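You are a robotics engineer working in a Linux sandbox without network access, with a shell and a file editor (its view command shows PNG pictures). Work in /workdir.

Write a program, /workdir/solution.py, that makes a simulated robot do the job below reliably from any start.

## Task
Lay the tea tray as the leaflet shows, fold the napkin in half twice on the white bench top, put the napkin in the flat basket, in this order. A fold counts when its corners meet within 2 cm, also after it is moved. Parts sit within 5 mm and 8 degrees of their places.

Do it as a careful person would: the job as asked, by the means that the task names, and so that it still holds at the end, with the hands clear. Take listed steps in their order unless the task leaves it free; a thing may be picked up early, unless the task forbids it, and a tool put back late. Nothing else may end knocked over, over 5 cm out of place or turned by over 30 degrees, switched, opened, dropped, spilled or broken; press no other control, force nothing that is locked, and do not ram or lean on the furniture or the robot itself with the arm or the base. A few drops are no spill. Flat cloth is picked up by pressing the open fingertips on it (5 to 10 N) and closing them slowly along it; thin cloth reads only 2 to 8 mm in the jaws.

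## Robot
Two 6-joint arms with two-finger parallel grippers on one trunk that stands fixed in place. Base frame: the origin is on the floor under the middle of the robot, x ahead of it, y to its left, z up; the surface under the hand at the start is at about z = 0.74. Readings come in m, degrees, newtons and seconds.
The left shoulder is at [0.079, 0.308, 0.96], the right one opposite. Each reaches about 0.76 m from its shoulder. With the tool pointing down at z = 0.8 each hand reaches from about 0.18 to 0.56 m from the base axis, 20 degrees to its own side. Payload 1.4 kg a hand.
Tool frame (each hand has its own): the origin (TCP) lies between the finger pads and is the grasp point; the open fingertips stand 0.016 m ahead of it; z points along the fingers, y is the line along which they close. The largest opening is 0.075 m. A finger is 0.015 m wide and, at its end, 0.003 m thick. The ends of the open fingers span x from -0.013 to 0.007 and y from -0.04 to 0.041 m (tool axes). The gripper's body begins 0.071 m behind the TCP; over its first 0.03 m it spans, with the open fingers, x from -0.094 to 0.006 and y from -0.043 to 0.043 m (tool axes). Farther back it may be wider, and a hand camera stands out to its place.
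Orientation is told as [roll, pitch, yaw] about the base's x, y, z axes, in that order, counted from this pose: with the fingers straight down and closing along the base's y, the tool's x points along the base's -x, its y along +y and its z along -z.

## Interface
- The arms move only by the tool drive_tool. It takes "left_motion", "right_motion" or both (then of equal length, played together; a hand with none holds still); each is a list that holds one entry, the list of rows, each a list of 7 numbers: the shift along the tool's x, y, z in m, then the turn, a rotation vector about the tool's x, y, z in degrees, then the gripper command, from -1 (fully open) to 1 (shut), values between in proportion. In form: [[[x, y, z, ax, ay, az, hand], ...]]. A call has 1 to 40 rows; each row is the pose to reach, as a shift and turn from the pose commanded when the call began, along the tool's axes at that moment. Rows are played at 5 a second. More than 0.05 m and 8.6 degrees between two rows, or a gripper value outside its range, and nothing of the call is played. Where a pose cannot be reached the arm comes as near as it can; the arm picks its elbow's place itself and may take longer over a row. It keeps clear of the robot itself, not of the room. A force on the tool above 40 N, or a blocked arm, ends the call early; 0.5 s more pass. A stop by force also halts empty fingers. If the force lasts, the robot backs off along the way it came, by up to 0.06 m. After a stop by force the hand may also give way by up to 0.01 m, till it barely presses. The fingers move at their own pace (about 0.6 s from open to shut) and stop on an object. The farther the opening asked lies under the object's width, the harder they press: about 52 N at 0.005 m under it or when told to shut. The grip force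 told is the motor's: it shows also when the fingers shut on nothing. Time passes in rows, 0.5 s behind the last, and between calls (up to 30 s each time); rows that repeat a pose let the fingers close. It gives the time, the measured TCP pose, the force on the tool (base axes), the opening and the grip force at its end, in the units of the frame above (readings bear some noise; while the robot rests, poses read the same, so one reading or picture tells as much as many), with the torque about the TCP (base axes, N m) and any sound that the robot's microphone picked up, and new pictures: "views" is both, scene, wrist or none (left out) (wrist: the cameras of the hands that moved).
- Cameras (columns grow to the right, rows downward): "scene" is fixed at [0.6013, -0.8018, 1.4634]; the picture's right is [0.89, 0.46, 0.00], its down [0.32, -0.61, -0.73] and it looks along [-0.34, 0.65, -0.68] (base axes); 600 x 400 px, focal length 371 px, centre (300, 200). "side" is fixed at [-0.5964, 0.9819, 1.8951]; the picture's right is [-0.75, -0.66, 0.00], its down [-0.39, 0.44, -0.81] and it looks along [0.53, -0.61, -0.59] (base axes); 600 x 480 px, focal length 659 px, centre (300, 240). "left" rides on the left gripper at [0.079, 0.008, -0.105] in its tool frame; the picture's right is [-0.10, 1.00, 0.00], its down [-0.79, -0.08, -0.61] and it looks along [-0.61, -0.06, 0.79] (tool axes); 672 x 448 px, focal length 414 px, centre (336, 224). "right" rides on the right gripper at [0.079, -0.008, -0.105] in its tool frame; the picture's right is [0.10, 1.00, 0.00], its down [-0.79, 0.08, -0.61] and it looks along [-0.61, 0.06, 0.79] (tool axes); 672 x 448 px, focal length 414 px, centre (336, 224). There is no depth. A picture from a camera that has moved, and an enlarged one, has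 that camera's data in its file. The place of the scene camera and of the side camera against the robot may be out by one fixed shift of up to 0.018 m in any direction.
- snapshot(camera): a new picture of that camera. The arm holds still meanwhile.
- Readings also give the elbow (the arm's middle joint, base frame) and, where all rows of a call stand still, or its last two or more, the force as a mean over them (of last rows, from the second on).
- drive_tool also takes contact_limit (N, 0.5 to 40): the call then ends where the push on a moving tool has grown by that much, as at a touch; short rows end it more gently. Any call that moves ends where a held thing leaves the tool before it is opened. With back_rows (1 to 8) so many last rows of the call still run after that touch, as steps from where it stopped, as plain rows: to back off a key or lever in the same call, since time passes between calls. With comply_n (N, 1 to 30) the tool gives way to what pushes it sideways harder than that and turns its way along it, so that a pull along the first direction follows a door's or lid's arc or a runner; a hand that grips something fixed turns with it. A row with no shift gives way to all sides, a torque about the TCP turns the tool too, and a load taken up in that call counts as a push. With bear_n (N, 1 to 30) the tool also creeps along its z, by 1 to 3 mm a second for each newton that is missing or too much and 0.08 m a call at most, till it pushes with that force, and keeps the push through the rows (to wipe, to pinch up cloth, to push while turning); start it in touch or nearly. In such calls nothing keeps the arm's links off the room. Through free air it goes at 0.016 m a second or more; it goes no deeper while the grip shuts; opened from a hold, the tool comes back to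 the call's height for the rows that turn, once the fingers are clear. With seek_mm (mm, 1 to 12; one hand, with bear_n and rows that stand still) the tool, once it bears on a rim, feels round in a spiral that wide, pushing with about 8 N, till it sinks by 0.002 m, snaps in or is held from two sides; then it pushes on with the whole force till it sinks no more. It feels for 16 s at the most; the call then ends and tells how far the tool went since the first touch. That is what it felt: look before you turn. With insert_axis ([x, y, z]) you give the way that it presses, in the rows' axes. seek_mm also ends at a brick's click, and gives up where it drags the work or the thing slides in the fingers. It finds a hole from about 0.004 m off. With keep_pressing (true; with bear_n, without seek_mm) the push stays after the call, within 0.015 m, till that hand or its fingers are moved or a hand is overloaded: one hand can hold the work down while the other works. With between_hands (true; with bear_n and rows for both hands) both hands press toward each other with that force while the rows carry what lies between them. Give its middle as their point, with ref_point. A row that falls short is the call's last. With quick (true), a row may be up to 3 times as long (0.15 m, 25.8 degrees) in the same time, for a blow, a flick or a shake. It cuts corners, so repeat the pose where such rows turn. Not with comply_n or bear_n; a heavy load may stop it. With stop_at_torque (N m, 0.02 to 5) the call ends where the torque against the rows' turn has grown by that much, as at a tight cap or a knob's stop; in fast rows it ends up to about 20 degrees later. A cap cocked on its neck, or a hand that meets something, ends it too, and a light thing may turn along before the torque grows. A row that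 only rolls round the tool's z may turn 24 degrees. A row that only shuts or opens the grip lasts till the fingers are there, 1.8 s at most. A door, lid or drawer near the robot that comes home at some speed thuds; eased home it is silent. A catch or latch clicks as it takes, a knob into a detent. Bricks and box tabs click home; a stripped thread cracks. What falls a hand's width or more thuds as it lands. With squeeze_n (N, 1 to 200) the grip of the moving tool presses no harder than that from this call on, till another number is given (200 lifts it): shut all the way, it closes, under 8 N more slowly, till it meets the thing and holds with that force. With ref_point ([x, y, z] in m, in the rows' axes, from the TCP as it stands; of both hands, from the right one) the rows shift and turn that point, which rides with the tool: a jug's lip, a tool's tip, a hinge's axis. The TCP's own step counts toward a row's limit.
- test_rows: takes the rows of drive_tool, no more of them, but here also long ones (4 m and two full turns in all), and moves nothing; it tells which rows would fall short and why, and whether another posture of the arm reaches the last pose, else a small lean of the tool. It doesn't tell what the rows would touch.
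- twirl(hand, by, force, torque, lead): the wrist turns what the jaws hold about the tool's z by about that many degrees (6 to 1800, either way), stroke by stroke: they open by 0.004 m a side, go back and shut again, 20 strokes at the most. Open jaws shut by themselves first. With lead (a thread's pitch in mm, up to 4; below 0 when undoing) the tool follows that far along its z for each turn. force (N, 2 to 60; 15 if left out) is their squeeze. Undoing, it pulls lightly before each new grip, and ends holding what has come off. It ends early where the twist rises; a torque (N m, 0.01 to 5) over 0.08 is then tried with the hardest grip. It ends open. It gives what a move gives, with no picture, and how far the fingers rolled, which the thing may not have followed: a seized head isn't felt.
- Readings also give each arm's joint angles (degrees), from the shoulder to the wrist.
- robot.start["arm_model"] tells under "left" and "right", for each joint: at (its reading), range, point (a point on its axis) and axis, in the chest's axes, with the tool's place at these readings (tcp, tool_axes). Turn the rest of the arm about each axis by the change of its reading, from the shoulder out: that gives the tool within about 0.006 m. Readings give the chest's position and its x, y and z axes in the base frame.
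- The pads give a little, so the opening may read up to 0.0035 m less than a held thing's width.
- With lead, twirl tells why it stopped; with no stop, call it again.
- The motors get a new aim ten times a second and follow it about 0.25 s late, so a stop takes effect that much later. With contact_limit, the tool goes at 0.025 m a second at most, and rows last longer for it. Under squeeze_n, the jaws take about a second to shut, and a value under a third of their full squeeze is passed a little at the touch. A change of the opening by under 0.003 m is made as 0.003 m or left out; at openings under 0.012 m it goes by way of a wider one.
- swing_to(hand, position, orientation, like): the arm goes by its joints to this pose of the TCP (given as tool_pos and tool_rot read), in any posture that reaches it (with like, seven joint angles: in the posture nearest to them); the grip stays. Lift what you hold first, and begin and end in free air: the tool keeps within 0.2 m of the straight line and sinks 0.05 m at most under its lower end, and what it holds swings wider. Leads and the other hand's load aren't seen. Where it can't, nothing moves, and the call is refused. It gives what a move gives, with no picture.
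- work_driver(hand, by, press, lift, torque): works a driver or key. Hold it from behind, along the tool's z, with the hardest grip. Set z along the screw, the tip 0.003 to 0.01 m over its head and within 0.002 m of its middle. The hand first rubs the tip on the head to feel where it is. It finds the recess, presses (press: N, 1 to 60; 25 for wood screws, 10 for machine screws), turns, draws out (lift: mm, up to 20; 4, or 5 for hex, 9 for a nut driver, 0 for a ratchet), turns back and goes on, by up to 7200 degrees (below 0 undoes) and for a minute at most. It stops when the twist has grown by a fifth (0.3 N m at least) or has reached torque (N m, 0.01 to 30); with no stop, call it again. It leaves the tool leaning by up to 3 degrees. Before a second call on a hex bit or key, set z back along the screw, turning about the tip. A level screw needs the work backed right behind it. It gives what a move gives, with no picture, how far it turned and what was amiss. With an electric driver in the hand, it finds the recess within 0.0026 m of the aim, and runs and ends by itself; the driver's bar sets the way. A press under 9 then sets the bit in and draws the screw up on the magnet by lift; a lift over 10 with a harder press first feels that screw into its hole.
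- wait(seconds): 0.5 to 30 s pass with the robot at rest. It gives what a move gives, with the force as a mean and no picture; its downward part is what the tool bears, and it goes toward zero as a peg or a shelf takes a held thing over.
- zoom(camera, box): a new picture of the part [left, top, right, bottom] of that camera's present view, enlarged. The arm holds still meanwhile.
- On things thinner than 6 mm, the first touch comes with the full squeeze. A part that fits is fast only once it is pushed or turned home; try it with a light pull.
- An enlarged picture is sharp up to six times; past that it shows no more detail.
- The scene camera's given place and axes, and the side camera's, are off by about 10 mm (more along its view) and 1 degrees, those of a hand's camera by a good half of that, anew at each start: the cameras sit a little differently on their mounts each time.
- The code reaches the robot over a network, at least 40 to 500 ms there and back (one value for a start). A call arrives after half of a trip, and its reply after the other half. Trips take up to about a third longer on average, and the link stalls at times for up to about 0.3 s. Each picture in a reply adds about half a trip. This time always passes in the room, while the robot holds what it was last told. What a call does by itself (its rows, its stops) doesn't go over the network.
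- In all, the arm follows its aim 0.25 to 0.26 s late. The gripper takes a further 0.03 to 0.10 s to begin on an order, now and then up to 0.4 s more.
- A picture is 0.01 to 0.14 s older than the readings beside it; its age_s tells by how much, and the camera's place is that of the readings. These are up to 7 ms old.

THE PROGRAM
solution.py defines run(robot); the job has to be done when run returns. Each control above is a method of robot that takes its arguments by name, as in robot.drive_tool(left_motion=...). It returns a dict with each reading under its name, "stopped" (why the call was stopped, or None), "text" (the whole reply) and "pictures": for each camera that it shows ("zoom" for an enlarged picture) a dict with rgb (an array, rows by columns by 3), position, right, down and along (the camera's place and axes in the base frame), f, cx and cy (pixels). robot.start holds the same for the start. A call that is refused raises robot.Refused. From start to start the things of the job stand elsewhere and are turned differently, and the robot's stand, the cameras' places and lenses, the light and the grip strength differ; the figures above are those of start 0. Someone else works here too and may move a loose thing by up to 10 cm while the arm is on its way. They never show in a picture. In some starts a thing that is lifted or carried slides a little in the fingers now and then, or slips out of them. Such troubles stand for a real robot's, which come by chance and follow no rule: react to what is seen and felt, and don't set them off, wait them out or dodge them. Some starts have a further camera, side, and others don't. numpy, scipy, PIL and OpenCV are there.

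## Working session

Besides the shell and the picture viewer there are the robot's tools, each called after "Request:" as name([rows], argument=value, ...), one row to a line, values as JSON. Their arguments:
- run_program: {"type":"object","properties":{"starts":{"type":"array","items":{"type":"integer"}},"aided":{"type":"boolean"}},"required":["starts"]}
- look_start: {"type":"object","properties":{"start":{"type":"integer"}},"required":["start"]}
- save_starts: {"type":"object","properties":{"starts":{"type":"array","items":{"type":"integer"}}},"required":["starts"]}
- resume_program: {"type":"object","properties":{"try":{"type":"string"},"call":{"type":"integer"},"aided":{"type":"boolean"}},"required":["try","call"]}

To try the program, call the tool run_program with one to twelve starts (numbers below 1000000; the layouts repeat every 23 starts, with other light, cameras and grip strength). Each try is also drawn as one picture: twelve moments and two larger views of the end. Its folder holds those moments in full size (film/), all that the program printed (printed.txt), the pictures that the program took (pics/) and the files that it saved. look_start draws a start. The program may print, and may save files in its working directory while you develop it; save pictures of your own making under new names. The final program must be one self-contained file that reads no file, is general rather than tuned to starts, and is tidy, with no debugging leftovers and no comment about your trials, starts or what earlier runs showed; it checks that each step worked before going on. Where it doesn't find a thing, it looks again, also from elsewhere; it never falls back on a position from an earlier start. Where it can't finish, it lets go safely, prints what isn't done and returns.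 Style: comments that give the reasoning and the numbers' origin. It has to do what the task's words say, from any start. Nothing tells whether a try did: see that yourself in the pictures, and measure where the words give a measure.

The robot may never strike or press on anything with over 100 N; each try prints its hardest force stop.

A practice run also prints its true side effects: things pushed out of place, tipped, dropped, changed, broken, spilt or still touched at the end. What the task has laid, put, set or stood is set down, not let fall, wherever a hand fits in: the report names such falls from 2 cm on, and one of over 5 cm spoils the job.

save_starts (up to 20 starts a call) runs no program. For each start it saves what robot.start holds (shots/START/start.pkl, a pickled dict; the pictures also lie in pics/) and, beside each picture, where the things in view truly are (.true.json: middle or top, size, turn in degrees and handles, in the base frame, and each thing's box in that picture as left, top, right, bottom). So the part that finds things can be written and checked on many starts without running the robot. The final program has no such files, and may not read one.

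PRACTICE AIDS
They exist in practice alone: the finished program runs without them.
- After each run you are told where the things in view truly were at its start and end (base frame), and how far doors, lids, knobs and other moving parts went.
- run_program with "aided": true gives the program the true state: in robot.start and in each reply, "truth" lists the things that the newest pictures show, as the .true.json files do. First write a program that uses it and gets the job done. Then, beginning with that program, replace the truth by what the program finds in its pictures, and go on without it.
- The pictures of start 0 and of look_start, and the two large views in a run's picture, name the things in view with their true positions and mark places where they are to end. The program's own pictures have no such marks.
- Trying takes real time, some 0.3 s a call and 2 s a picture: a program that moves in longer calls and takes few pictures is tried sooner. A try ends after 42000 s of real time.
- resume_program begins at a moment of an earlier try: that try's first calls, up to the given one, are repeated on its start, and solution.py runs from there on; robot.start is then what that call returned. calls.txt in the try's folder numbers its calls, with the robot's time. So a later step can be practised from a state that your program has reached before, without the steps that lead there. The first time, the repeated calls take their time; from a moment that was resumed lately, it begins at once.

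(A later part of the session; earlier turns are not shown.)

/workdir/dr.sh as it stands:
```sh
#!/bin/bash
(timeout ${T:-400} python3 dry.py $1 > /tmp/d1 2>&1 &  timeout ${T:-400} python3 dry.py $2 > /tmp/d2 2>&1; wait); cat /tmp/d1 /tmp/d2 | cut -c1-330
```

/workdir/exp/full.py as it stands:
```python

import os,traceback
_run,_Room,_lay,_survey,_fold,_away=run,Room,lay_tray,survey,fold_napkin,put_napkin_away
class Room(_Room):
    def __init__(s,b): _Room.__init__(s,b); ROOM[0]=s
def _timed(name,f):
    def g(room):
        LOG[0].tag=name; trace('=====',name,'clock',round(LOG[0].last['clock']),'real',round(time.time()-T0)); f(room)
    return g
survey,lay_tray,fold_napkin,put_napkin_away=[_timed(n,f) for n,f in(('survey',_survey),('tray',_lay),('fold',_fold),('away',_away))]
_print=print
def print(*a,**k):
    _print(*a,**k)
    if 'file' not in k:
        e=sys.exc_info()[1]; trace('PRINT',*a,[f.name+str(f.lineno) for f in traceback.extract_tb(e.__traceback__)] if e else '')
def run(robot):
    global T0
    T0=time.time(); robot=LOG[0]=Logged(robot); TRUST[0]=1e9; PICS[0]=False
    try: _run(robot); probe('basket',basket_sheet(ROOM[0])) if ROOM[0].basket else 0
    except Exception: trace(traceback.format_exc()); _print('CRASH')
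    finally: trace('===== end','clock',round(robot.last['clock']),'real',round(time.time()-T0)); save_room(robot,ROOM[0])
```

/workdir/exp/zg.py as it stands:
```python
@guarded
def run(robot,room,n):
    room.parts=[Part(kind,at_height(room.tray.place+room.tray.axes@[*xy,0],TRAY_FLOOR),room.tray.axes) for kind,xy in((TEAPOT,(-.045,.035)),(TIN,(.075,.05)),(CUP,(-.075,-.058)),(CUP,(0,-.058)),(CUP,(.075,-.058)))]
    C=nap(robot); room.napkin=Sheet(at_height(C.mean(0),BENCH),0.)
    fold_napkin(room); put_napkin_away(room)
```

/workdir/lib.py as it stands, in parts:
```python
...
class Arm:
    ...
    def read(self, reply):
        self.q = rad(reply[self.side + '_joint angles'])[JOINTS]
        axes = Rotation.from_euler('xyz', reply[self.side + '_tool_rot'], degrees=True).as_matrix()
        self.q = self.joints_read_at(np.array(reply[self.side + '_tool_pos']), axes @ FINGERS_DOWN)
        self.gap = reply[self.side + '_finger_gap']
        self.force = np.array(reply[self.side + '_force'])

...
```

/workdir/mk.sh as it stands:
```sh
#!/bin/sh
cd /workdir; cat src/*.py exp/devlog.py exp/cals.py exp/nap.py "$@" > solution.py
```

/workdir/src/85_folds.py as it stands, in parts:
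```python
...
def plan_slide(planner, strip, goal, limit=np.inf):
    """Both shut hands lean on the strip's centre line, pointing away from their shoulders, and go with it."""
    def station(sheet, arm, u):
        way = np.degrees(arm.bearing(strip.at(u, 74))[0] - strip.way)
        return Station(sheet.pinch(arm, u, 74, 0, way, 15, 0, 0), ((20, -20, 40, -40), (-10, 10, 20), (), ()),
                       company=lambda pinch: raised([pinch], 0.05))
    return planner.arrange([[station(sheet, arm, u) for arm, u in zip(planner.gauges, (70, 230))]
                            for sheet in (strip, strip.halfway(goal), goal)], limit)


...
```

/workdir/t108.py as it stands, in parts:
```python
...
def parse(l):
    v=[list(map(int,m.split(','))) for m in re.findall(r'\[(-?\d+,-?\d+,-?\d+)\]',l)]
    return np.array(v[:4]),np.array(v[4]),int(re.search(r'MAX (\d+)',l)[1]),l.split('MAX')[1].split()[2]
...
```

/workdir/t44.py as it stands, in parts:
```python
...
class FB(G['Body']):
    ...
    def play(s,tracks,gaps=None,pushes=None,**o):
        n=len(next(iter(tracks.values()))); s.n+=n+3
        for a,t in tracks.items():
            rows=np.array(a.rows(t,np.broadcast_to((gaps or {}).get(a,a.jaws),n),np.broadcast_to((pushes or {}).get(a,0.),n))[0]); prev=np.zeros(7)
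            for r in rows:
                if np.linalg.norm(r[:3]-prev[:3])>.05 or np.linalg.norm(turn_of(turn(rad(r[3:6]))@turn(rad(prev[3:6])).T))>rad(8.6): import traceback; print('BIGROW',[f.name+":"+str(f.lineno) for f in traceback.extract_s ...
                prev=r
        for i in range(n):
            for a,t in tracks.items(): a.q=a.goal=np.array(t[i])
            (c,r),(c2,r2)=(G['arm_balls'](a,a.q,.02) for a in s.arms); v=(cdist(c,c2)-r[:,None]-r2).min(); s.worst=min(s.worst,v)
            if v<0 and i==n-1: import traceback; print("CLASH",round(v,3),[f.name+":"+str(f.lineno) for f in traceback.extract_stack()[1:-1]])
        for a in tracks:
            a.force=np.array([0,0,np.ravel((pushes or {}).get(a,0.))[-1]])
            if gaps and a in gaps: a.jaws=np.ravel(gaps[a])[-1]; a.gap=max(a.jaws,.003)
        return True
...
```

```bash
cd /workdir && sed -i 's/if v<0 and i==n-1/if v<.012 and i==n-1/' t44.py && sed -i 's/(70, 230))\]/(55, 245))]/' src/85_folds.py && ./mk.sh exp/probe.py exp/zg.py && T=550 ./dr.sh 248,245 251,239 | sed "s/'<module>:[0-9]*', //g" | cut -c1-250
```

```text
248 SHEET [ 0.32 -0.    0.74] 8 33.5 | SHEET [ 0.38 -0.06  0.74] 32 15.1 | SHEET [ 0.34 -0.11  0.74] 24 17.9 |  rows 1022 apart 0.015 48s
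245 SHEET [0.28 0.18 0.74] 16 36.2 | CLASH 0.012 ['run:2948', 'run:2962', 'fold_napkin:2841', 'work_napkin:2828', 'first_fold:2512', 'move:2255']
CLASH 0.011 ['run:2948', 'run:2962', 'fold_napkin:2841', 'work_napkin:2828', 'first_fold:2513', 'move:2255']
CLASH 0.011 ['run:2948', 'run:2962', 'fold_napkin:2841', 'work_napkin:2828', 'first_fold:2515', 'let_go:2304', 'change_jaws:2281', 'move:2255']
SHEET [0.36 0.05 0.74] 40 10.9 | SHEET [0.34 0.09 0.74] 24 7.6 | CLASH 0.007 ['run:2948', 'run:2962', 'fold_napkin:2842', 'work_napkin:2828', 'second_fold:2711', 'move:2255']
CLASH 0.001 ['run:2948', 'run:2962', 'fold_napkin:2842', 'work_napkin:2828', 'second_fold:2713', 'change_jaws:2281', 'move:2255']
 rows 990 apart 0.001 39s
251 SHEET [0.3  0.09 0.74] 8 31.6 | CLASH 0.01 ['run:2948', 'run:2962', 'fold_napkin:2841', 'work_napkin:2828', 'first_fold:2505', 'lean_on:2337', 'hover:2268', 'go:1232', 'follow:1224']
CLASH 0.01 ['run:2948', 'run:2962', 'fold_napkin:2841', 'work_napkin:2828', 'first_fold:2505', 'lean_on:2339', 'move:2255']
CLASH 0.01 ['run:2948', 'run:2962', 'fold_napkin:2841', 'work_napkin:2828', 'first_fold:2505', 'lean_on:2341', 'move:2255']
CLASH 0.01 ['run:2948', 'run:2962', 'fold_napkin:2841', 'work_napkin:2828', 'first_fold:2505', 'lean_on:2342', 'press:2322', 'move:2255']
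CLASH 0.01 ['run:2948', 'run:2962', 'fold_napkin:2841', 'work_napkin:2828', 'first_fold:2505', 'pinch_shut:2347', 'shut:2287', 'move:2255']
CLASH 0.01 ['run:2948', 'run:2962', 'fold_napkin:2841', 'work_napkin:2828', 'first_fold:2505', 'pinch_shut:2347', 'shut:2291', 'move:2255']
CLASH 0.01 ['run:2948', 'run:2962', 'fold_napkin:2841', 'work_napkin:2828', 'first_fold:2505', 'pinch_shut:2355', 'unpress:2331', 'move:2255']
CLASH 0.01 ['run:2948', 'run:2962', 'fold_napkin:2841', 'work_napkin:2828', 'first_fold:2507', 'move:2255']
SHEET [0.4  0.05 0.74] 24 20.4 | SHEET [ 0.3  -0.05  0.74] 40 10.8 | CLASH 0.008 ['run:2948', 'run:2962', 'fold_napkin:2842', 'work_napkin:2828', 'second_fold:2711', 'move:2255']
CLASH 0.003 ['run:2948', 'run:2962', 'fold_napkin:2842', 'work_napkin:2828', 'second_fold:2713', 'change_jaws:2281', 'move:2255']
 rows 1013 apart 0.003 32s
239 SHEET [ 0.26 -0.04  0.74] 16 34.6 | SHEET [ 0.38 -0.08  0.74] 32 12.2 | SHEET [ 0.36 -0.14  0.74] 32 23.6 |  rows 1023 apart 0.015 53s
```

```bash
cd /workdir && cat src/*.py > lib.py && ./mk.sh exp/probe.py exp/full.py && python3 -c "import ast;ast.parse(open('solution.py').read())" && python3 chk.py solution.py | grep -v "unused param\|unused local" | head -20; cp -r src old/src_047
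```

```text
undefined ['T0']
unused ['BASKET_FLOOR', 'PROBE', '_timed', 'devs', 'guarded', 'io']
unused methods ['extra']
```

Request:
run_program(starts=[236,245,247,248,251,239,211,252,254,256,261,263], aided=true)

```text
start 236: the program ran to its end; ended at 1058 s after 587 calls; force stops 0; side effects: none; picture: runs/047_start236/film.png
truly, at the start (base frame, m): tea tray middle [0.322, 0.469, 0.748], turned 88.0 degrees; clay teapot middle [0.544, 0.408, 0.773], turned -46.0 degrees; tea tin middle [0.484, 0.541, 0.774], turned 74.0 degrees; small cup middle [0.596, 0.263, 0.768], turned 142.0 degrees; small cup middle [0.618, -0.144, 0.768], turned 171.0 degrees; small cup middle [0.461, -0.381, 0.768], turned -163.0 degrees; tea strainer middle [0.554, -0.413, 0.758], turned 175.0 degrees; teapot lid middle [0.592, 0.013, 0.753], turned 14.0 degrees; napkin middle [0.362, 0.1, 0.74], its own corners [[0.218, 0.269, 0.742], [0.195, -0.032, 0.741], [0.497, -0.062, 0.741], [0.52, 0.239, 0.741]], 100% lying open; white bench top top [0.528, 0.1, 0.74], turned -90.0 degrees; napkin basket top [0.355, -0.203, 0.744], turned -102.0 degrees; flat basket middle [0.355, -0.203, 0.754], turned -102.0 degrees
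truly, at the end (base frame, m): tea tray middle [0.322, 0.469, 0.748], turned 88.0 degrees; clay teapot middle [0.275, 0.45, 0.781], turned 88.0 degrees; tea tin middle [0.274, 0.548, 0.782], turned 89.0 degrees; small cup middle [0.381, 0.542, 0.776], turned 173.0 degrees; small cup middle [0.378, 0.468, 0.776], turned 175.0 degrees; small cup middle [0.378, 0.393, 0.776], turned -118.0 degrees; tea strainer middle [0.291, 0.427, 0.798], turned -96.0 degrees; teapot lid middle [0.292, 0.427, 0.823], turned 59.0 degrees; napkin middle [0.344, -0.213, 0.747], its own corners [[0.435, -0.154, 0.746], [0.431, -0.16, 0.746], [0.429, -0.161, 0.745], [0.428, -0.174, 0.748]], 28% lying open; white bench top top [0.528, 0.1, 0.74], turned -90.0 degrees; napkin basket top [0.355, -0.203, 0.744], turned -102.0 degrees
Trying again: the strainer is not where it was.
Trying again: the right arm was stopped on its way.
All done.

start 245: the program ran to its end; ended at 979 s after 542 calls; force stops 0; side effects: none; picture: runs/047_start245/film.png
truly, at the start (base frame, m): tea tray middle [0.349, 0.373, 0.748], turned -93.0 degrees; clay teapot middle [0.548, 0.276, 0.773], turned -7.0 degrees; tea tin middle [0.653, 0.472, 0.774], turned 126.0 degrees; small cup middle [0.346, 0.564, 0.768], turned 90.0 degrees; small cup middle [0.549, -0.23, 0.768], turned -78.0 degrees; small cup middle [0.615, -0.383, 0.768], turned 76.0 degrees; tea strainer middle [0.5, -0.408, 0.758], turned 124.0 degrees; teapot lid middle [0.671, -0.177, 0.753], turned -76.0 degrees; napkin middle [0.48, 0.044, 0.74], its own corners [[0.323, 0.2, 0.742], [0.324, -0.102, 0.741], [0.628, -0.106, 0.741], [0.627, 0.195, 0.741]], 100% lying open; white bench top top [0.578, 0.05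, 0.74], turned -90.0 degrees; napkin basket top [0.351, -0.223, 0.744], turned -84.0 degrees; flat basket middle [0.351, -0.223, 0.754], turned -84.0 degrees
truly, at the end (base frame, m): tea tray middle [0.349, 0.373, 0.748], turned -93.0 degrees; clay teapot middle [0.401, 0.394, 0.781], turned -93.0 degrees; tea tin middle [0.394, 0.297, 0.782], turned -91.0 degrees; small cup middle [0.294, 0.45, 0.776], turned 90.0 degrees; small cup middle [0.29, 0.378, 0.776], turned -122.0 degrees; small cup middle [0.286, 0.303, 0.776], turned 134.0 degrees; tea strainer middle [0.389, 0.418, 0.798], turned -130.0 degrees; teapot lid middle [0.389, 0.419, 0.823], turned -17.0 degrees; napkin middle [0.348, -0.248, 0.751], its own corners [[0.419, -0.172, 0.746], [0.424, -0.176, 0.745], [0.425, -0.179, 0.745], [0.416, -0.2, 0.748]], 27% lying open; white bench top top [0.578, 0.05, 0.74], turned -90.0 degrees; napkin basket top [0.351, -0.222, 0.744], turned -84.0 degrees
Trying again: the right arm does not reach that far.
All done.

start 247: the program ran to its end; ended at 891 s after 511 calls; force stops 0; side effects: none; picture: runs/047_start247/film.png
truly, at the start (base frame, m): tea tray middle [0.338, 0.159, 0.748], turned -89.0 degrees; clay teapot middle [0.54, 0.09, 0.773], turned -6.0 degrees; tea tin middle [0.569, 0.233, 0.774], turned 167.0 degrees; small cup middle [0.62, 0.362, 0.768], turned -169.0 degrees; small cup middle [0.561, -0.378, 0.768], turned 162.0 degrees; small cup middle [0.576, -0.536, 0.768], turned -111.0 degrees; tea strainer middle [0.627, -0.142, 0.758], turned 85.0 degrees; teapot lid middle [0.714, -0.371, 0.753], turned 5.0 degrees; napkin middle [0.385, -0.148, 0.74], its own corners [[0.231, 0.011, 0.742],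 [0.226, -0.291, 0.741], [0.53, -0.301, 0.741], [0.534, 0.001, 0.741]], 100% lying open; white bench top top [0.578, -0.15, 0.74], turned -90.0 degrees; napkin basket top [0.359, -0.46, 0.744], turned -91.0 degrees; flat basket middle [0.359, -0.46, 0.754], turned -91.0 degrees
truly, at the end (base frame, m): tea tray middle [0.337, 0.159, 0.748], turned -89.0 degrees; clay teapot middle [0.387, 0.183, 0.781], turned -89.0 degrees; tea tin middle [0.388, 0.087, 0.782], turned -89.0 degrees; small cup middle [0.278, 0.235, 0.776], turned 146.0 degrees; small cup middle [0.278, 0.16, 0.776], turned -141.0 degrees; small cup middle [0.279, 0.085, 0.776], turned -20.0 degrees; tea strainer middle [0.374, 0.206, 0.798], turned 145.0 degrees; teapot lid middle [0.374, 0.208, 0.823], turned 95.0 degrees; napkin middle [0.354, -0.483, 0.748], its own corners [[0.432, -0.406, 0.745], [0.433, -0.422, 0.745], [0.435, -0.438, 0.745], [0.426, -0.416, 0.754]], 27% lying open; white bench top top [0.578, -0.15, 0.74], turned -90.0 degrees; napkin basket top [0.359, -0.46, 0.744], turned -91.0 degrees; flat basket middle [0.359, -0.46, 0.754], turned -91.0 degrees
Trying again: the lid is not where it was.
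Trying again: the hands do not reach the folded napkin.
Trying again: the hands do not reach the folded napkin.
Trying again: the hands do not reach the folded napkin.
Giving up: four attempts did not do it.
Not done: putting the napkin in the basket.

start 248: the program ran to its end; ended at 1005 s after 535 calls; force stops 0; side effects: none; picture: runs/047_start248/film.png
truly, at the start (base frame, m): tea tray middle [0.351, 0.151, 0.748], turned -85.0 degrees; clay teapot middle [0.588, 0.19, 0.773], turned -22.0 degrees; tea tin middle [0.364, 0.338, 0.774], turned 1.0 degrees; small cup middle [0.659, 0.342, 0.768], turned -49.0 degrees; small cup middle [0.577, -0.377, 0.768], turned -33.0 degrees; small cup middle [0.677, -0.415, 0.768], turned 177.0 degrees; tea strainer middle [0.572, -0.48, 0.758], turned 71.0 degrees; teapot lid middle [0.723, -0.571, 0.753], turned -3.0 degrees; napkin middle [0.416, -0.159, 0.74], its own corners [[0.255, -0.007, 0.742], [0.264, -0.309, 0.741], [0.568, -0.305, 0.741], [0.558, -0.003, 0.741]], 100% lying open; white bench top top [0.578, -0.15, 0.74], turned -90.0 degrees; napkin basket top [0.38, -0.426, 0.744], turned -98.0 degrees; flat basket middle [0.38, -0.426, 0.754], turned -98.0 degrees
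truly, at the end (base frame, m): tea tray middle [0.351, 0.151, 0.748], turned -85.0 degrees; clay teapot middle [0.397, 0.178, 0.781], turned -85.0 degrees; tea tin middle [0.408, 0.08, 0.782], turned -86.0 degrees; small cup middle [0.284, 0.219, 0.776], turned -79.0 degrees; small cup middle [0.293, 0.148, 0.776], turned 43.0 degrees; small cup middle [0.3, 0.072, 0.776], turned -110.0 degrees; tea strainer middle [0.381, 0.201, 0.798], turned 146.0 degrees; teapot lid middle [0.382, 0.201, 0.823], turned 134.0 degrees; napkin middle [0.365, -0.441, 0.747], its own corners [[0.446, -0.37, 0.741], [0.442, -0.377, 0.741], [0.442, -0.386, 0.741], [0.442, -0.394, 0.749]], 25% lying open; white bench top top [0.578, -0.15, 0.74], turned -90.0 degrees; napkin basket top [0.33, -0.602, 0.744], turned -84.0 degrees; flat basket middle [0.33, -0.602, 0.754], turned -84.0 degrees
All done.

start 251: the program ran to its end; ended at 880 s after 483 calls; force stops 0; side effects: none; picture: runs/047_start251/film.png
truly, at the start (base frame, m): tea tray middle [0.368, 0.238, 0.748], turned -90.0 degrees; clay teapot middle [0.573, 0.18, 0.773], turned 1.0 degrees; tea tin middle [0.377, 0.45, 0.774], turned -75.0 degrees; small cup middle [0.547, 0.374, 0.768], turned 33.0 degrees; small cup middle [0.628, -0.204, 0.768], turned -59.0 degrees; small cup middle [0.593, -0.466, 0.768], turned -101.0 degrees; tea strainer middle [0.585, -0.317, 0.758], turned -25.0 degrees; teapot lid middle [0.368, -0.515, 0.753], turned -49.0 degrees; napkin middle [0.415, -0.046, 0.74], its own corners [[0.26, 0.112, 0.742], [0.257, -0.19, 0.741], [0.561, -0.198, 0.741], [0.563, 0.104, 0.741]], 100% lying open; white bench top top [0.578, -0.05, 0.74], turned -90.0 degrees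; napkin basket top [0.366, -0.32, 0.744], turned -92.0 degrees; flat basket middle [0.366, -0.32, 0.754], turned -92.0 degrees
truly, at the end (base frame, m): tea tray middle [0.368, 0.238, 0.748], turned -90.0 degrees; clay teapot middle [0.419, 0.262, 0.781], turned -89.0 degrees; tea tin middle [0.417, 0.164, 0.782], turned -91.0 degrees; small cup middle [0.308, 0.313, 0.776], turned 33.0 degrees; small cup middle [0.308, 0.239, 0.776], turned -29.0 degrees; small cup middle [0.308, 0.163, 0.776], turned -25.0 degrees; tea strainer middle [0.403, 0.284, 0.798], turned 51.0 degrees; teapot lid middle [0.404, 0.285, 0.823], turned 55.0 degrees; napkin middle [0.359, -0.337, 0.748], its own corners [[0.438, -0.264, 0.746], [0.439, -0.273, 0.746], [0.438, -0.273, 0.745], [0.435, -0.286, 0.747]], 28% lying open; white bench top top [0.578, -0.05, 0.74], turned -90.0 degrees; napkin basket top [0.366, -0.32, 0.744], turned -92.0 degrees; flat basket middle [0.366, -0.32, 0.754], turned -92.0 degrees
All done.

start 239: the program ran to its end; ended at 886 s after 449 calls; force stops 0; side effects: none; picture: runs/047_start239/film.png
truly, at the start (base frame, m): tea tray middle [0.347, 0.134, 0.748], turned -180.0 degrees; clay teapot middle [0.567, 0.177, 0.773], turned 82.0 degrees; tea tin middle [0.476, 0.33, 0.774], turned -168.0 degrees; small cup middle [0.585, 0.003, 0.768], turned -136.0 degrees; small cup middle [0.543, -0.553, 0.768], turned 179.0 degrees; small cup middle [0.573, -0.633, 0.768], turned -79.0 degrees; tea strainer middle [0.587, -0.145, 0.758], turned 49.0 degrees; teapot lid middle [0.605, -0.311, 0.753], turned -73.0 degrees; napkin middle [0.384, -0.151, 0.74], its own corners [[0.229, 0.008, 0.742], [0.226, -0.295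, 0.741], [0.53, -0.303, 0.741], [0.532, -0.001, 0.741]], 100% lying open; white bench top top [0.528, -0.15, 0.74], turned -90.0 degrees; napkin basket top [0.306, -0.435, 0.744], turned -92.0 degrees; flat basket middle [0.306, -0.435, 0.754], turned -92.0 degrees
truly, at the end (base frame, m): tea tray middle [0.347, 0.134, 0.748], turned -180.0 degrees; clay teapot middle [0.37, 0.082, 0.781], turned 178.0 degrees; tea tin middle [0.272, 0.082, 0.782], turned -180.0 degrees; small cup middle [0.424, 0.193, 0.776], turned -74.0 degrees; small cup middle [0.345, 0.191, 0.776], turned -121.0 degrees; small cup middle [0.271, 0.193, 0.776], turned 36.0 degrees; tea strainer middle [0.391, 0.096, 0.798], turned 80.0 degrees; teapot lid middle [0.391, 0.097, 0.823], turned -28.0 degrees; napkin middle [0.291, -0.448, 0.749], its own corners [[0.345, -0.386, 0.747], [0.365, -0.37, 0.748], [0.4, -0.385, 0.745], [0.345, -0.4, 0.747]], 32% lying open; white bench top top [0.528, -0.15, 0.74], turned -90.0 degrees; napkin basket top [0.306, -0.435, 0.744], turned -92.0 degrees; flat basket middle [0.306, -0.435, 0.754], turned -92.0 degrees
All done.

start 211: the program ran to its end; ended at 992 s after 575 calls; force stops 0; side effects: none; picture: runs/047_start211/film.png
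truly, at the start (base frame, m): tea tray middle [0.308, 0.239, 0.748], turned -96.0 degrees; clay teapot middle [0.558, 0.137, 0.773], turned 1.0 degrees; tea tin middle [0.499, 0.364, 0.774], turned 23.0 degrees; small cup middle [0.711, 0.19, 0.768], turned 68.0 degrees; small cup middle [0.548, -0.423, 0.768], turned 117.0 degrees; small cup middle [0.612, -0.179, 0.768], turned 153.0 degrees; tea strainer middle [0.612, -0.335, 0.758], turned 175.0 degrees; teapot lid middle [0.451, -0.333, 0.753], turned -99.0 degrees; napkin middle [0.329, -0.088, 0.74], its own corners [[0.172, 0.069, 0.742], [0.173, -0.234, 0.741], [0.476, -0.239, 0.741], [0.476, 0.064, 0.741]], 100% lying open; white bench top top [0.528, -0.1, 0.74], turned -90.0 degrees; napkin basket top [0.29, -0.39, 0.744], turned -91.0 degrees; flat basket middle [0.29, -0.39, 0.754], turned -91.0 degrees
truly, at the end (base frame, m): tea tray middle [0.308, 0.239, 0.748], turned -96.0 degrees; clay teapot middle [0.358, 0.257, 0.781], turned -96.0 degrees; tea tin middle [0.351, 0.161, 0.782], turned -97.0 degrees; small cup middle [0.257, 0.321, 0.776], turned 67.0 degrees; small cup middle [0.24, 0.171, 0.776], turned -166.0 degrees; small cup middle [0.25, 0.245, 0.776], turned -174.0 degrees; tea strainer middle [0.349, 0.279, 0.798], turned -124.0 degrees; teapot lid middle [0.349, 0.28, 0.823], turned -54.0 degrees; napkin middle [0.276, -0.41, 0.748], its own corners [[0.352, -0.325, 0.745], [0.347, -0.346, 0.745], [0.349, -0.362, 0.745], [0.344, -0.332, 0.746]], 28% lying open; white bench top top [0.528, -0.1, 0.74], turned -90.0 degrees; napkin basket top [0.29, -0.39, 0.744], turned -91.0 degrees; flat basket middle [0.29, -0.39, 0.754], turned -91.0 degrees
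Trying again: no clear way for the teapot.
Trying again: the cup is not where it was.
Trying again: the hands do not reach the folded napkin.
All done.

start 252: the program ran to its end; ended at 1024 s after 551 calls; force stops 0; side effects: none; picture: runs/047_start252/film.png
truly, at the start (base frame, m): tea tray middle [0.307, 0.204, 0.748], turned -90.0 degrees; clay teapot middle [0.563, 0.137, 0.773], turned 9.0 degrees; tea tin middle [0.472, 0.293, 0.774], turned 65.0 degrees; small cup middle [0.667, 0.259, 0.768], turned -77.0 degrees; small cup middle [0.658, -0.366, 0.768], turned 63.0 degrees; small cup middle [0.528, -0.435, 0.768], turned -107.0 degrees; tea strainer middle [0.585, -0.283, 0.758], turned -88.0 degrees; teapot lid middle [0.641, -0.533, 0.753], turned -155.0 degrees; napkin middle [0.41, -0.112, 0.74], its own corners [[0.25, 0.041, 0.742], [0.257, -0.261, 0.741], [0.561, -0.26, 0.741], [0.553, 0.043, 0.741]], 100% lying open; white bench top top [0.528, -0.1, 0.74], turned -90.0 degrees; napkin basket top [0.293, -0.398, 0.744], turned -84.0 degrees; flat basket middle [0.293, -0.398, 0.754], turned -84.0 degrees
truly, at the end (base frame, m): tea tray middle [0.307, 0.204, 0.748], turned -90.0 degrees; clay teapot middle [0.356, 0.227, 0.781], turned -89.0 degrees; tea tin middle [0.357, 0.129, 0.782], turned -93.0 degrees; small cup middle [0.249, 0.277, 0.776], turned -62.0 degrees; small cup middle [0.248, 0.204, 0.776], turned 141.0 degrees; small cup middle [0.25, 0.129, 0.776], turned -62.0 degrees; teapot lid middle [0.343, 0.247, 0.823], turned -34.0 degrees; napkin middle [0.286, -0.422, 0.749], its own corners [[0.36, -0.337, 0.747], [0.349, -0.344, 0.746], [0.347, -0.353, 0.745], [0.358, -0.364, 0.747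]], 26% lying open; white bench top top [0.528, -0.1, 0.74], turned -90.0 degrees; napkin basket top [0.293, -0.398, 0.744], turned -84.0 degrees; flat basket middle [0.293, -0.398, 0.754], turned -84.0 degrees
Trying again: the cup is not where it was.
Trying again: the hands do not reach the folded napkin.
Trying again: the hands do not reach the folded napkin.
Trying again: the hands do not reach the folded napkin.
Giving up: four attempts did not do it.
Not done: putting the napkin in the basket.

start 254: the program ran to its end; ended at 1232 s after 738 calls; force stops 1, the hardest at 40 N; side effects: none; picture: runs/047_start254/film.png
truly, at the start (base frame, m): tea tray middle [0.345, 0.298, 0.748], turned -93.0 degrees; clay teapot middle [0.593, 0.207, 0.773], turned 25.0 degrees; tea tin middle [0.512, 0.382, 0.774], turned 99.0 degrees; small cup middle [0.633, 0.383, 0.768], turned 104.0 degrees; small cup middle [0.631, -0.231, 0.768], turned -139.0 degrees; small cup middle [0.553, -0.384, 0.768], turned 89.0 degrees; tea strainer middle [0.588, -0.475, 0.758], turned 165.0 degrees; teapot lid middle [0.518, -0.262, 0.753], turned 106.0 degrees; napkin middle [0.434, -0.051, 0.74], its own corners [[0.279, 0.108, 0.742], [0.276, -0.195, 0.741], [0.58, -0.203, 0.741], [0.582, 0.099, 0.741]], 100% lying open; white bench top top [0.578, -0.05, 0.74], turned -90.0 degrees; napkin basket top [0.339, -0.38, 0.744], turned -94.0 degrees; flat basket middle [0.339, -0.38, 0.754], turned -94.0 degrees
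truly, at the end (base frame, m): tea tray middle [0.344, 0.298, 0.748], turned -94.0 degrees; clay teapot middle [0.395, 0.319, 0.781], turned -93.0 degrees; tea tin middle [0.389, 0.221, 0.782], turned -95.0 degrees; small cup middle [0.291, 0.377, 0.776], turned 120.0 degrees; small cup middle [0.287, 0.304, 0.776], turned -124.0 degrees; small cup middle [0.28, 0.227, 0.776], turned 150.0 degrees; tea strainer middle [0.382, 0.345, 0.798], turned -122.0 degrees; teapot lid middle [0.382, 0.346, 0.823], turned 123.0 degrees; napkin middle [0.383, -0.055, 0.742], its own corners [[0.417, 0.049, 0.744], [0.408, 0.044, 0.741], [0.414, 0.037, 0.741], [0.416, 0.036, 0.744]], 29% lying open; white bench top top [0.578, -0.05, 0.74], turned -90.0 degrees; napkin basket top [0.339, -0.38, 0.744], turned -94.0 degrees; flat basket middle [0.339, -0.38, 0.754], turned -94.0 degrees
Trying again: the left arm was stopped on its way.
Trying again: the left arm was stopped on its way.
Trying again: the place of the cup is not where it was.
Trying again: the right hand has not got hold of the napkin.
Trying again: the right hand has not got hold of the napkin.
Trying again: the right hand has not got hold of the napkin.
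Trying again: the right hand has not got hold of the napkin.
Giving up: four attempts did not do it.
Not done: putting the napkin in the basket.

start 256: the program ran to its end; ended at 1195 s after 662 calls; force stops 0; side effects: none; picture: runs/047_start256/film.png
truly, at the start (base frame, m): tea tray middle [0.308, 0.285, 0.748], turned -87.0 degrees; clay teapot middle [0.518, 0.174, 0.773], turned -8.0 degrees; tea tin middle [0.483, 0.429, 0.774], turned -46.0 degrees; small cup middle [0.51, 0.334, 0.768], turned 88.0 degrees; small cup middle [0.603, -0.551, 0.768], turned 37.0 degrees; small cup middle [0.594, -0.178, 0.768], turned -115.0 degrees; tea strainer middle [0.605, -0.001, 0.758], turned 159.0 degrees; teapot lid middle [0.538, -0.457, 0.753], turned -6.0 degrees; napkin middle [0.384, -0.051, 0.74], its own corners [[0.229, 0.108, 0.742], [0.226, -0.195, 0.741], [0.53, -0.203, 0.741], [0.532, 0.099, 0.741]], 100% lying open; white bench top top [0.528, -0.05, 0.74], turned -90.0 degrees; napkin basket top [0.35, -0.37, 0.744], turned 13.0 degrees; flat basket middle [0.35, -0.37, 0.754], turned 13.0 degrees
truly, at the end (base frame, m): tea tray middle [0.308, 0.285, 0.748], turned -87.0 degrees; clay teapot middle [0.36, 0.347, 0.781], turned 11.0 degrees; tea tin middle [0.362, 0.212, 0.782], turned -90.0 degrees; small cup middle [0.247, 0.357, 0.776], turned 88.0 degrees; small cup middle [0.257, 0.205, 0.776], turned 124.0 degrees; small cup middle [0.253, 0.282, 0.776], turned -83.0 degrees; tea strainer middle [0.342, 0.331, 0.798], turned -148.0 degrees; teapot lid middle [0.343, 0.332, 0.823], turned 17.0 degrees; napkin middle [0.354, -0.388, 0.749], its own corners [[0.424, -0.302, 0.745], [0.425, -0.313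, 0.746], [0.425, -0.33, 0.745], [0.416, -0.316, 0.748]], 27% lying open; white bench top top [0.528, -0.05, 0.74], turned -90.0 degrees; napkin basket top [0.35, -0.37, 0.744], turned 13.0 degrees; flat basket middle [0.35, -0.37, 0.754], turned 13.0 degrees
Trying again: the place of the tin is not where it was.
Trying again: the place of the cup is not where it was.
Trying again: the hands do not reach the folded napkin.
Trying again: the hands do not reach the folded napkin.
Trying again: the hands do not reach the folded napkin.
Giving up: four attempts did not do it.
Not done: putting the napkin in the basket.

start 261: the program ran to its end; ended at 1002 s after 541 calls; force stops 0; side effects: none; picture: runs/047_start261/film.png
truly, at the start (base frame, m): tea tray middle [0.321, 0.421, 0.748], turned -77.0 degrees; clay teapot middle [0.54, 0.249, 0.773], turned 10.0 degrees; tea tin middle [0.62, 0.45, 0.774], turned -54.0 degrees; small cup middle [0.296, 0.226, 0.768], turned -7.0 degrees; small cup middle [0.508, -0.215, 0.768], turned -23.0 degrees; small cup middle [0.513, -0.429, 0.768], turned -31.0 degrees; tea strainer middle [0.602, -0.327, 0.758], turned 117.0 degrees; teapot lid middle [0.499, -0.301, 0.753], turned -85.0 degrees; napkin middle [0.384, -0.001, 0.74], its own corners [[0.229, 0.158, 0.742], [0.226, -0.145, 0.741], [0.53, -0.153, 0.741], [0.532, 0.149, 0.741]], 100% lying open; white bench top top [0.528, 0.0, 0.74], turned -90.0 degrees; napkin basket top [0.299, -0.322, 0.744], turned -93.0 degrees; flat basket middle [0.299, -0.322, 0.754], turned -93.0 degrees
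truly, at the end (base frame, m): tea tray middle [0.321, 0.421, 0.748], turned -77.0 degrees; clay teapot middle [0.363, 0.454, 0.781], turned -78.0 degrees; tea tin middle [0.387, 0.36, 0.782], turned -76.0 degrees; small cup middle [0.25, 0.483, 0.776], turned 23.0 degrees; small cup middle [0.264, 0.408, 0.776], turned -23.0 degrees; small cup middle [0.28, 0.336, 0.776], turned -30.0 degrees; tea strainer middle [0.345, 0.47, 0.798], turned -139.0 degrees; teapot lid middle [0.345, 0.469, 0.823], turned 6.0 degrees; napkin middle [0.296, -0.34, 0.75], its own corners [[0.382, -0.282, 0.746], [0.377, -0.282, 0.745], [0.378, -0.285, 0.745], [0.371, -0.297, 0.748]], 24% lying open; white bench top top [0.528, 0.0, 0.74], turned -90.0 degrees; napkin basket top [0.299, -0.322, 0.744], turned -93.0 degrees; flat basket middle [0.299, -0.322, 0.754], turned -93.0 degrees
All done.

start 263: the program ran to its end; ended at 1058 s after 502 calls; force stops 0; side effects: none; picture: runs/047_start263/film.png
truly, at the start (base frame, m): tea tray middle [0.298, 0.346, 0.748], turned -91.0 degrees; clay teapot middle [0.528, 0.232, 0.773], turned -14.0 degrees; tea tin middle [0.709, 0.344, 0.774], turned 104.0 degrees; small cup middle [0.481, 0.455, 0.768], turned 46.0 degrees; small cup middle [0.549, -0.198, 0.768], turned 107.0 degrees; small cup middle [0.663, -0.268, 0.768], turned 169.0 degrees; tea strainer middle [0.456, -0.194, 0.758], turned 5.0 degrees; teapot lid middle [0.569, -0.456, 0.753], turned -9.0 degrees; napkin middle [0.384, -0.001, 0.74], its own corners [[0.229, 0.158, 0.742], [0.226, -0.145, 0.741], [0.53, -0.153, 0.741], [0.532, 0.149, 0.741]], 100% lying open; white bench top top [0.528, 0.0, 0.74], turned -90.0 degrees;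 napkin basket top [0.29, -0.309, 0.744], turned -86.0 degrees; flat basket middle [0.29, -0.309, 0.754], turned -86.0 degrees
truly, at the end (base frame, m): tea tray middle [0.298, 0.346, 0.748], turned -91.0 degrees; clay teapot middle [0.348, 0.368, 0.781], turned -90.0 degrees; tea tin middle [0.347, 0.271, 0.782], turned -90.0 degrees; small cup middle [0.242, 0.422, 0.776], turned 46.0 degrees; small cup middle [0.24, 0.347, 0.776], turned 47.0 degrees; small cup middle [0.239, 0.273, 0.776], turned -160.0 degrees; teapot lid middle [0.334, 0.389, 0.823], turned 112.0 degrees; napkin middle [0.278, -0.325, 0.748], its own corners [[0.342, -0.245, 0.746], [0.349, -0.246, 0.746], [0.349, -0.249, 0.745], [0.339, -0.267, 0.748]], 29% lying open; white bench top top [0.528, 0.0, 0.74], turned -90.0 degrees; napkin basket top [0.29, -0.309, 0.744], turned -86.0 degrees; flat basket middle [0.29, -0.309, 0.754], turned -86.0 degrees
All done.
```

```bash
cd /workdir; for s in 236 245 247 248 251 239; do echo "== $s"; awk '/===== fold/{f=1} f' runs/047_start$s/trace.txt | grep -v "slow\|unmoved\| flat \|pinched\| over \| fin \| drawn \| apex " | cut -c1-150; done
```

```text
== 236
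440 ===== fold clock 736 real 2121
447 CLOTH [0.31,0.315] [0.362,0.107,0.74] -5 1.0
447 SHEET [0.32,0.267,0.74] 0 31.8
468 laid [309,150,2] [305,148,1] [2,151,1] [7,150,2] 2.2 1.8 
475 CLOTH [0.31,0.153] [0.407,0.113,0.74] -2 1.0
477 LANDMARK Basket [1.9,-1.1,1.6] -0.0
477 slide [304,145,2] [299,143,1] [-2,138,1] [3,138,2] 74.9 74.9 
477 SHEET [0.3,0.167,0.74] 32 4.7
491 slid [302,129,2] [297,126,1] [3,154,1] [7,153,2] 0.0 0.0 
500 CLOTH [0.153,0.305] [0.442,0.083,0.74] 28 1.0
500 SHEET [0.32,0.067,0.74] 32 5.2
500 strip [298,148,2] [294,144,1] [-4,140,1] [0,139,2] 74.9 74.9 
523 corner [290,145,2] [287,141,1] [3,152,52] [11,146,51] seen [4,151,49] off 4
530 hang [38,116,22] [31,129,32] [7,149,317] [12,140,313] 2.2 2.2 
538 lower [-15,120,1] [-19,124,2] [37,133,100] [43,124,98] seen [-17,120,0] off 1
539 down [3,1,-14] [-3,5,-13] [-3,1,14] [4,-7,13] at [-15,120,15] MAX 29 2.2 2.2 
542 low [3,0,-11] [-2,4,-9] [-4,1,10] [3,-6,9] at [-16,120,12] MAX 22 2.2 20.2 
548 CLOTH [0.165,0.156] [0.398,0.051,0.74] 33 1.0
548 ===== away clock 982 real 3540
550 LANDMARK Basket [1.2,-0.6,-1.7] -0.1
550 packet [5,-3,-1] [0,1,0] [-10,1,0] [5,0,2] at [-2,143,2] MAX 15 74.9 74.9 149
572 gripped [2,-3,-1] [-1,1,0] [-9,3,0] [8,0,2] at [2,143,2] MAX 17 74.9 2.9 
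574 entry [-1,-1,-1] [1,4,0] [-1,10,0] [1,-13,2] at [126,233,2] MAX 23 74.9 2.5 
576 in [0,1,-1] [2,2,0] [0,10,0] [-1,-13,2] at [62,50,6] MAX 22 74.9 2.5 
582 CLOTH [0.156,0.157] [0.351,-0.213,0.74] -11 1.0
582 PRINT All done. 
587 basket [-2,1,-1] [0,2,0] [2,9,0] [0,-12,2] at [66,52,6] MAX 21 74.9 74.9 
587 ===== end clock 1058 real 4060
== 245
410 ===== fold clock 677 real 1993
417 CLOTH [0.309,0.313] [0.478,0.049,0.74] 0 1.0
417 SHEET [0.28,0.176,0.74] 16 38.1
437 laid [307,150,2] [305,148,1] [1,154,1] [7,150,2] 2.3 1.7 
444 CLOTH [0.155,0.309] [0.402,0.052,0.74] 15 1.0
446 LANDMARK Basket [1.3,-1.6,3.3] -0.1
446 slide [303,154,2] [300,151,1] [-3,149,1] [2,145,2] 74.5 75.1 
446 SHEET [0.34,0.034,0.74] 40 20.0
458 slid [297,143,2] [294,136,1] [-4,154,1] [0,150,2] 0.0 0.0 
465 CLOTH [0.151,0.302] [0.493,-0.024,0.74] 38 1.0
465 SHEET [0.34,0.088,0.74] 24 9.2
465 strip [305,140,2] [302,134,1] [1,149,1] [5,144,2] 75.1 74.8 
482 corner [300,140,2] [297,135,1] [5,158,32] [13,150,35] seen [5,154,28] off 6
487 hang [62,133,34] [45,132,39] [8,150,316] [13,140,315] 2.0 2.0 
493 lower [12,155,1] [3,152,2] [57,153,99] [62,142,99] seen [5,149,0] off 4
494 down [2,2,-15] [-7,0,-13] [0,4,14] [5,-7,14] at [8,152,16] MAX 30 2.0 2.0 
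497 low [4,5,-10] [-6,2,-8] [-2,2,9] [4,-9,9] at [5,146,11] MAX 23 2.0 19.7 
505 CLOTH [0.156,0.159] [0.431,0.055,0.74] 18 1.0
505 ===== away clock 907 real 3279
507 LANDMARK Basket [0.8,-0.9,2.1] -0.2
507 packet [6,4,-1] [-4,0,-1] [-7,1,0] [5,-4,1] at [9,152,2] MAX 13 75.1 75.1 151
527 gripped [3,6,-1] [-6,3,-1] [-9,0,-1] [12,-9,2] at [13,153,2] MAX 23 75.1 2.6 
529 entry [7,-3,-1] [3,7,-1] [-1,10,0] [-9,-14,2] at [157,201,2] MAX 25 75.1 2.3 
531 in [5,3,-1] [3,6,-1] [-2,10,0] [-6,-18,2] at [76,29,6] MAX 28 75.1 2.3 
537 CLOTH [0.156,0.152] [0.35,-0.24,0.74] 0 1.0
537 PRINT All done. 
542 basket [4,2,-1] [4,5,-1] [-1,10,0] [-7,-18,2] at [76,29,6] MAX 28 75.1 75.1 
542 ===== end clock 979 real 3817
== 247
348 ===== fold clock 551 real 1632
354 CLOTH [0.306,0.313] [0.381,-0.148,0.74] -2 1.0
354 SHEET [0.3,-0.04,0.74] 8 26.2
373 laid [303,151,2] [300,148,1] [-3,156,1] [0,150,2] 1.8 1.8 
382 CLOTH [0.155,0.307] [0.402,-0.178,0.74] 7 1.0
384 LANDMARK Basket [0.9,-1.4,5.8] -0.2
384 SHEET [0.32,-0.106,0.74] 24 17.1
384 strip [299,155,2] [297,152,1] [-6,151,1] [-2,147,2] 74.9 74.9 
406 corner [294,157,2] [292,153,1] [-2,151,30] [5,145,35] seen [0,149,31] off 2
412 hang [56,146,35] [23,132,34] [10,150,301] [10,138,305] 2.2 1.8 
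418 lower [12,141,1] [-6,135,2] [58,149,90] [60,139,92] seen [-2,134,0] off 6
419 down [7,5,-14] [-12,-1,-13] [3,4,12] [2,-8,15] at [5,137,15] MAX 31 2.2 1.8 
422 low [8,5,-8] [-9,-2,-8] [1,4,7] [0,-7,9] at [-5,129,9] MAX 22 2.2 19.8 
428 CLOTH [0.16,0.167] [0.397,-0.134,0.74] 30 1.0
428 ===== away clock 742 real 2722
430 LANDMARK Basket [1.9,-2.1,2.6] -0.1
430 packet [20,9,-11] [2,3,-11] [-13,-2,8] [-9,-10,14] at [16,152,12] MAX 42 74.9 74.9 154
448 gripped [23,10,-7] [5,4,-7] [-19,-4,4] [-9,-10,10] at [18,151,8] MAX 45 74.9 2.9 
450 entry [8,-25,-6] [4,-6,-6] [-3,20,3] [-9,10,8] at [155,208,7] MAX 47 74.9 2.5 
452 in [4,-18,-2] [2,-2,-2] [1,15,-2] [-6,5,7] at [69,34,7] MAX 33 74.9 2.5 
458 CLOTH [0.166,0.154] [0.351,-0.485,0.74] -2 1.0
468 LANDMARK unseen
468 packet [17,5,-2] [1,2,-2] [-14,-1,-2] [-4,-6,7] at [10,154,7] MAX 32 74.9 74.5 158
468 PRINT Trying again: the hands do not reach the folded napkin. ['work_napkin2828', 'stow2805']
474 CLOTH [0.168,0.165] [0.356,-0.49,0.74] 0 1.0
484 LANDMARK unseen
484 packet [17,5,-2] [1,2,-2] [-15,0,-2] [-4,-6,7] at [9,155,7] MAX 32 74.9 74.5 156
484 PRINT Trying again: the hands do not reach the folded napkin. ['work_napkin2828', 'stow2805']
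490 CLOTH [0.164,0.166] [0.356,-0.489,0.74] 0 1.0
500 LANDMARK unseen
500 packet [17,5,-2] [1,2,-2] [-15,0,-2] [-4,-6,7] at [10,155,7] MAX 32 74.9 74.5 156
500 PRINT Trying again: the hands do not reach the folded napkin. ['work_napkin2828', 'stow2805']
506 CLOTH [0.165,0.166] [0.356,-0.49,0.74] 0 1.0
506 PRINT Giving up: four attempts did not do it. ['run2856', 'g2965', 'put_napkin_away2847', 'work_napkin2836']
506 PRINT Not done: putting the napkin in the basket. 
511 basket [4,-17,-2] [2,-1,-2] [0,15,-2] [-6,4,7] at [74,39,7] MAX 32 74.9 74.5 
511 ===== end clock 891 real 3472
== 248
399 ===== fold clock 691 real 1970
406 CLOTH [0.313,0.306] [0.416,-0.158,0.74] 1 0.99
406 SHEET [0.32,-0.005,0.74] 8 35.9
426 laid [301,154,2] [298,151,1] [-4,154,1] [-1,149,2] 2.0 2.0 
433 CLOTH [0.155,0.311] [0.426,-0.141,0.74] 8 0.98
435 LANDMARK Basket [-0.,-3.,4.4] -0.1
435 slide [301,149,2] [299,146,1] [-4,149,1] [-1,144,2] 74.9 74.5 
435 SHEET [0.4,-0.051,0.74] 32 13.2
447 slid [302,135,2] [299,132,1] [-4,144,1] [-1,139,2] 0.0 0.0 
454 CLOTH [0.151,0.308] [0.544,-0.139,0.74] 31 0.98
454 SHEET [0.34,-0.137,0.74] 32 18.8
454 strip [301,148,2] [298,145,1] [-5,148,1] [0,143,2] 75.0 74.7 
473 corner [297,148,2] [295,145,1] [2,155,33] [10,149,36] seen [4,149,37] off 4
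480 hang [10,111,16] [5,109,21] [12,152,297] [15,141,298] 2.0 2.0 
488 lower [-16,116,1] [-26,116,2] [32,134,86] [36,124,86] seen [-19,114,0] off 3
489 down [-2,-1,-13] [-11,0,-12] [7,6,12] [7,-5,12] at [-14,118,14] MAX 30 2.0 2.0 
492 low [1,-2,-9] [-8,-2,-7] [3,7,8] [4,-4,8] at [-20,112,10] MAX 20 2.0 20.2 
498 CLOTH [0.163,0.154] [0.404,-0.15,0.74] 36 0.98
498 ===== away clock 934 real 3231
500 LANDMARK Basket [0.5,-2.5,2.2] -0.2
500 packet [8,0,-7] [-1,2,-6] [-6,4,6] [-1,-6,6] at [10,152,8] MAX 19 74.7 74.6 154
520 gripped [8,1,-5] [-2,2,-4] [-9,3,3] [3,-6,7] at [17,152,6] MAX 18 74.7 2.6 
522 entry [1,-4,-2] [-2,5,-2] [0,14,-1] [1,-14,5] at [134,223,3] MAX 28 74.7 2.3 
524 in [0,-4,-2] [-2,5,-2] [1,12,-2] [0,-13,6] at [55,47,3] MAX 26 74.7 2.3 
530 CLOTH [0.156,0.151] [0.367,-0.445,0.74] -1 1.0
530 PRINT All done. 
535 basket [0,-4,-2] [-2,5,-2] [2,12,-2] [0,-12,6] at [56,49,3] MAX 25 74.7 74.6 
535 ===== end clock 1005 real 3707
== 251
347 ===== fold clock 580 real 1745
354 CLOTH [0.307,0.311] [0.413,-0.043,0.74] 0 1.0
354 SHEET [0.28,0.085,0.74] 8 33.7
372 laid [308,152,2] [304,148,1] [1,155,1] [6,152,2] 2.2 1.7 
379 CLOTH [0.153,0.314] [0.384,-0.056,0.74] 6 1.0
381 LANDMARK Basket [1.9,-2.,4.] -0.2
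381 slide [302,153,2] [299,149,1] [-4,148,1] [1,145,2] 74.8 75.0 
381 SHEET [0.38,0.063,0.74] 24 25.1
394 slid [297,143,2] [294,139,1] [-9,132,1] [-5,129,2] 0.0 0.0 
403 CLOTH [0.151,0.31] [0.507,-0.043,0.74] 25 1.0
403 SHEET [0.3,-0.05,0.74] 40 11.3
403 strip [302,150,2] [299,146,1] [-5,144,1] [0,142,2] 74.8 74.8 
423 corner [298,151,2] [294,147,1] [0,146,28] [7,142,31] seen [-1,141,30] off 5
430 hang [69,120,31] [65,124,37] [11,152,304] [14,142,306] 2.0 2.0 
436 lower [-3,132,1] [-11,132,1] [58,152,92] [61,142,93] seen [-10,127,0] off 5
437 down [4,1,-13] [-4,1,-12] [-1,4,12] [1,-6,13] at [-7,131,14] MAX 27 2.0 2.0 
440 low [6,1,-9] [-2,1,-9] [-4,4,9] [-1,-5,9] at [-6,125,10] MAX 19 2.0 19.6 
446 CLOTH [0.162,0.157] [0.379,-0.058,0.74] 41 1.0
446 ===== away clock 810 real 3066
448 LANDMARK Basket [1.6,-1.7,1.4] -0.2
448 packet [10,1,-1] [2,1,-1] [-11,1,-1] [-1,-4,2] at [9,154,2] MAX 20 75.0 74.8 151
468 gripped [8,2,-1] [1,2,-1] [-12,2,-1] [3,-6,2] at [14,153,2] MAX 20 75.0 2.5 
470 entry [3,-6,-1] [2,1,-1] [0,13,-1] [-5,-7,2] at [149,216,2] MAX 21 75.0 2.2 
472 in [0,1,-1] [1,2,0] [0,10,0] [-2,-12,1] at [73,46,6] MAX 22 75.0 2.2 
478 CLOTH [0.157,0.155] [0.359,-0.341,0.74] -4 1.0
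478 PRINT All done. 
483 basket [0,1,-1] [1,1,0] [0,10,0] [-2,-12,1] at [75,46,6] MAX 22 75.0 75.0 
483 ===== end clock 880 real 3515
== 239
317 ===== fold clock 560 real 1654
324 CLOTH [0.307,0.313] [0.378,-0.148,0.74] -2 1.0
324 SHEET [0.3,-0.014,0.74] 8 34.0
344 laid [305,150,2] [303,146,1] [0,154,1] [4,148,2] 2.0 2.0 
351 CLOTH [0.155,0.309] [0.4,-0.152,0.74] 7 1.0
353 LANDMARK Basket [0.5,-0.1,6.] 0.0
353 slide [304,154,2] [301,150,1] [-2,151,1] [3,146,2] 74.8 74.6 
353 SHEET [0.36,-0.047,0.74] 24 13.9
367 slid [299,141,2] [295,138,1] [-6,139,1] [-3,134,2] 0.0 0.0 
374 CLOTH [0.153,0.307] [0.489,-0.152,0.74] 25 1.0
374 SHEET [0.34,-0.101,0.74] 24 23.3
374 strip [300,154,2] [298,151,1] [-3,150,1] [1,145,2] 75.0 74.8 
391 corner [296,154,2] [293,151,1] [0,155,32] [8,148,36] seen [4,148,36] off 3
398 hang [35,129,33] [33,119,36] [9,157,301] [11,146,304] 2.2 2.0 
404 lower [14,134,1] [3,113,6] [56,153,89] [59,142,92] seen [15,133,0] off 11
405 down [-5,2,-13] [-15,-16,-12] [10,13,11] [10,1,13] at [17,129,14] MAX 44 2.2 2.0 
408 low [-4,2,-10] [-13,-18,-9] [9,14,8] [9,2,10] at [11,126,11] MAX 43 2.2 20.0 
414 CLOTH [0.167,0.173] [0.426,-0.115,0.74] 15 1.0
414 ===== away clock 817 real 3089
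416 LANDMARK Basket [0.5,-0.3,3.1] 0.0
416 packet [2,5,-1] [2,-19,0] [-3,10,-1] [0,3,1] at [16,83,2] MAX 29 75.0 75.0 156
436 gripped [-1,0,-1] [5,-28,-1] [-7,16,-1] [3,12,2] at [18,84,2] MAX 46 75.0 2.6 
438 entry [6,2,-1] [-22,3,-1] [10,3,-1] [7,-9,2] at [104,224,2] MAX 32 75.0 2.4 
440 in [37,2,-2] [2,15,1] [-19,-1,0] [-20,-16,0] at [57,49,7] MAX 60 75.0 2.4 
444 CLOTH [0.173,0.172] [0.302,-0.447,0.74] -7 1.0
444 PRINT All done. 
449 basket [36,1,-2] [1,15,1] [-19,-1,0] [-18,-15,0] at [58,51,7] MAX 57 75.0 75.0 
449 ===== end clock 886 real 3569
```

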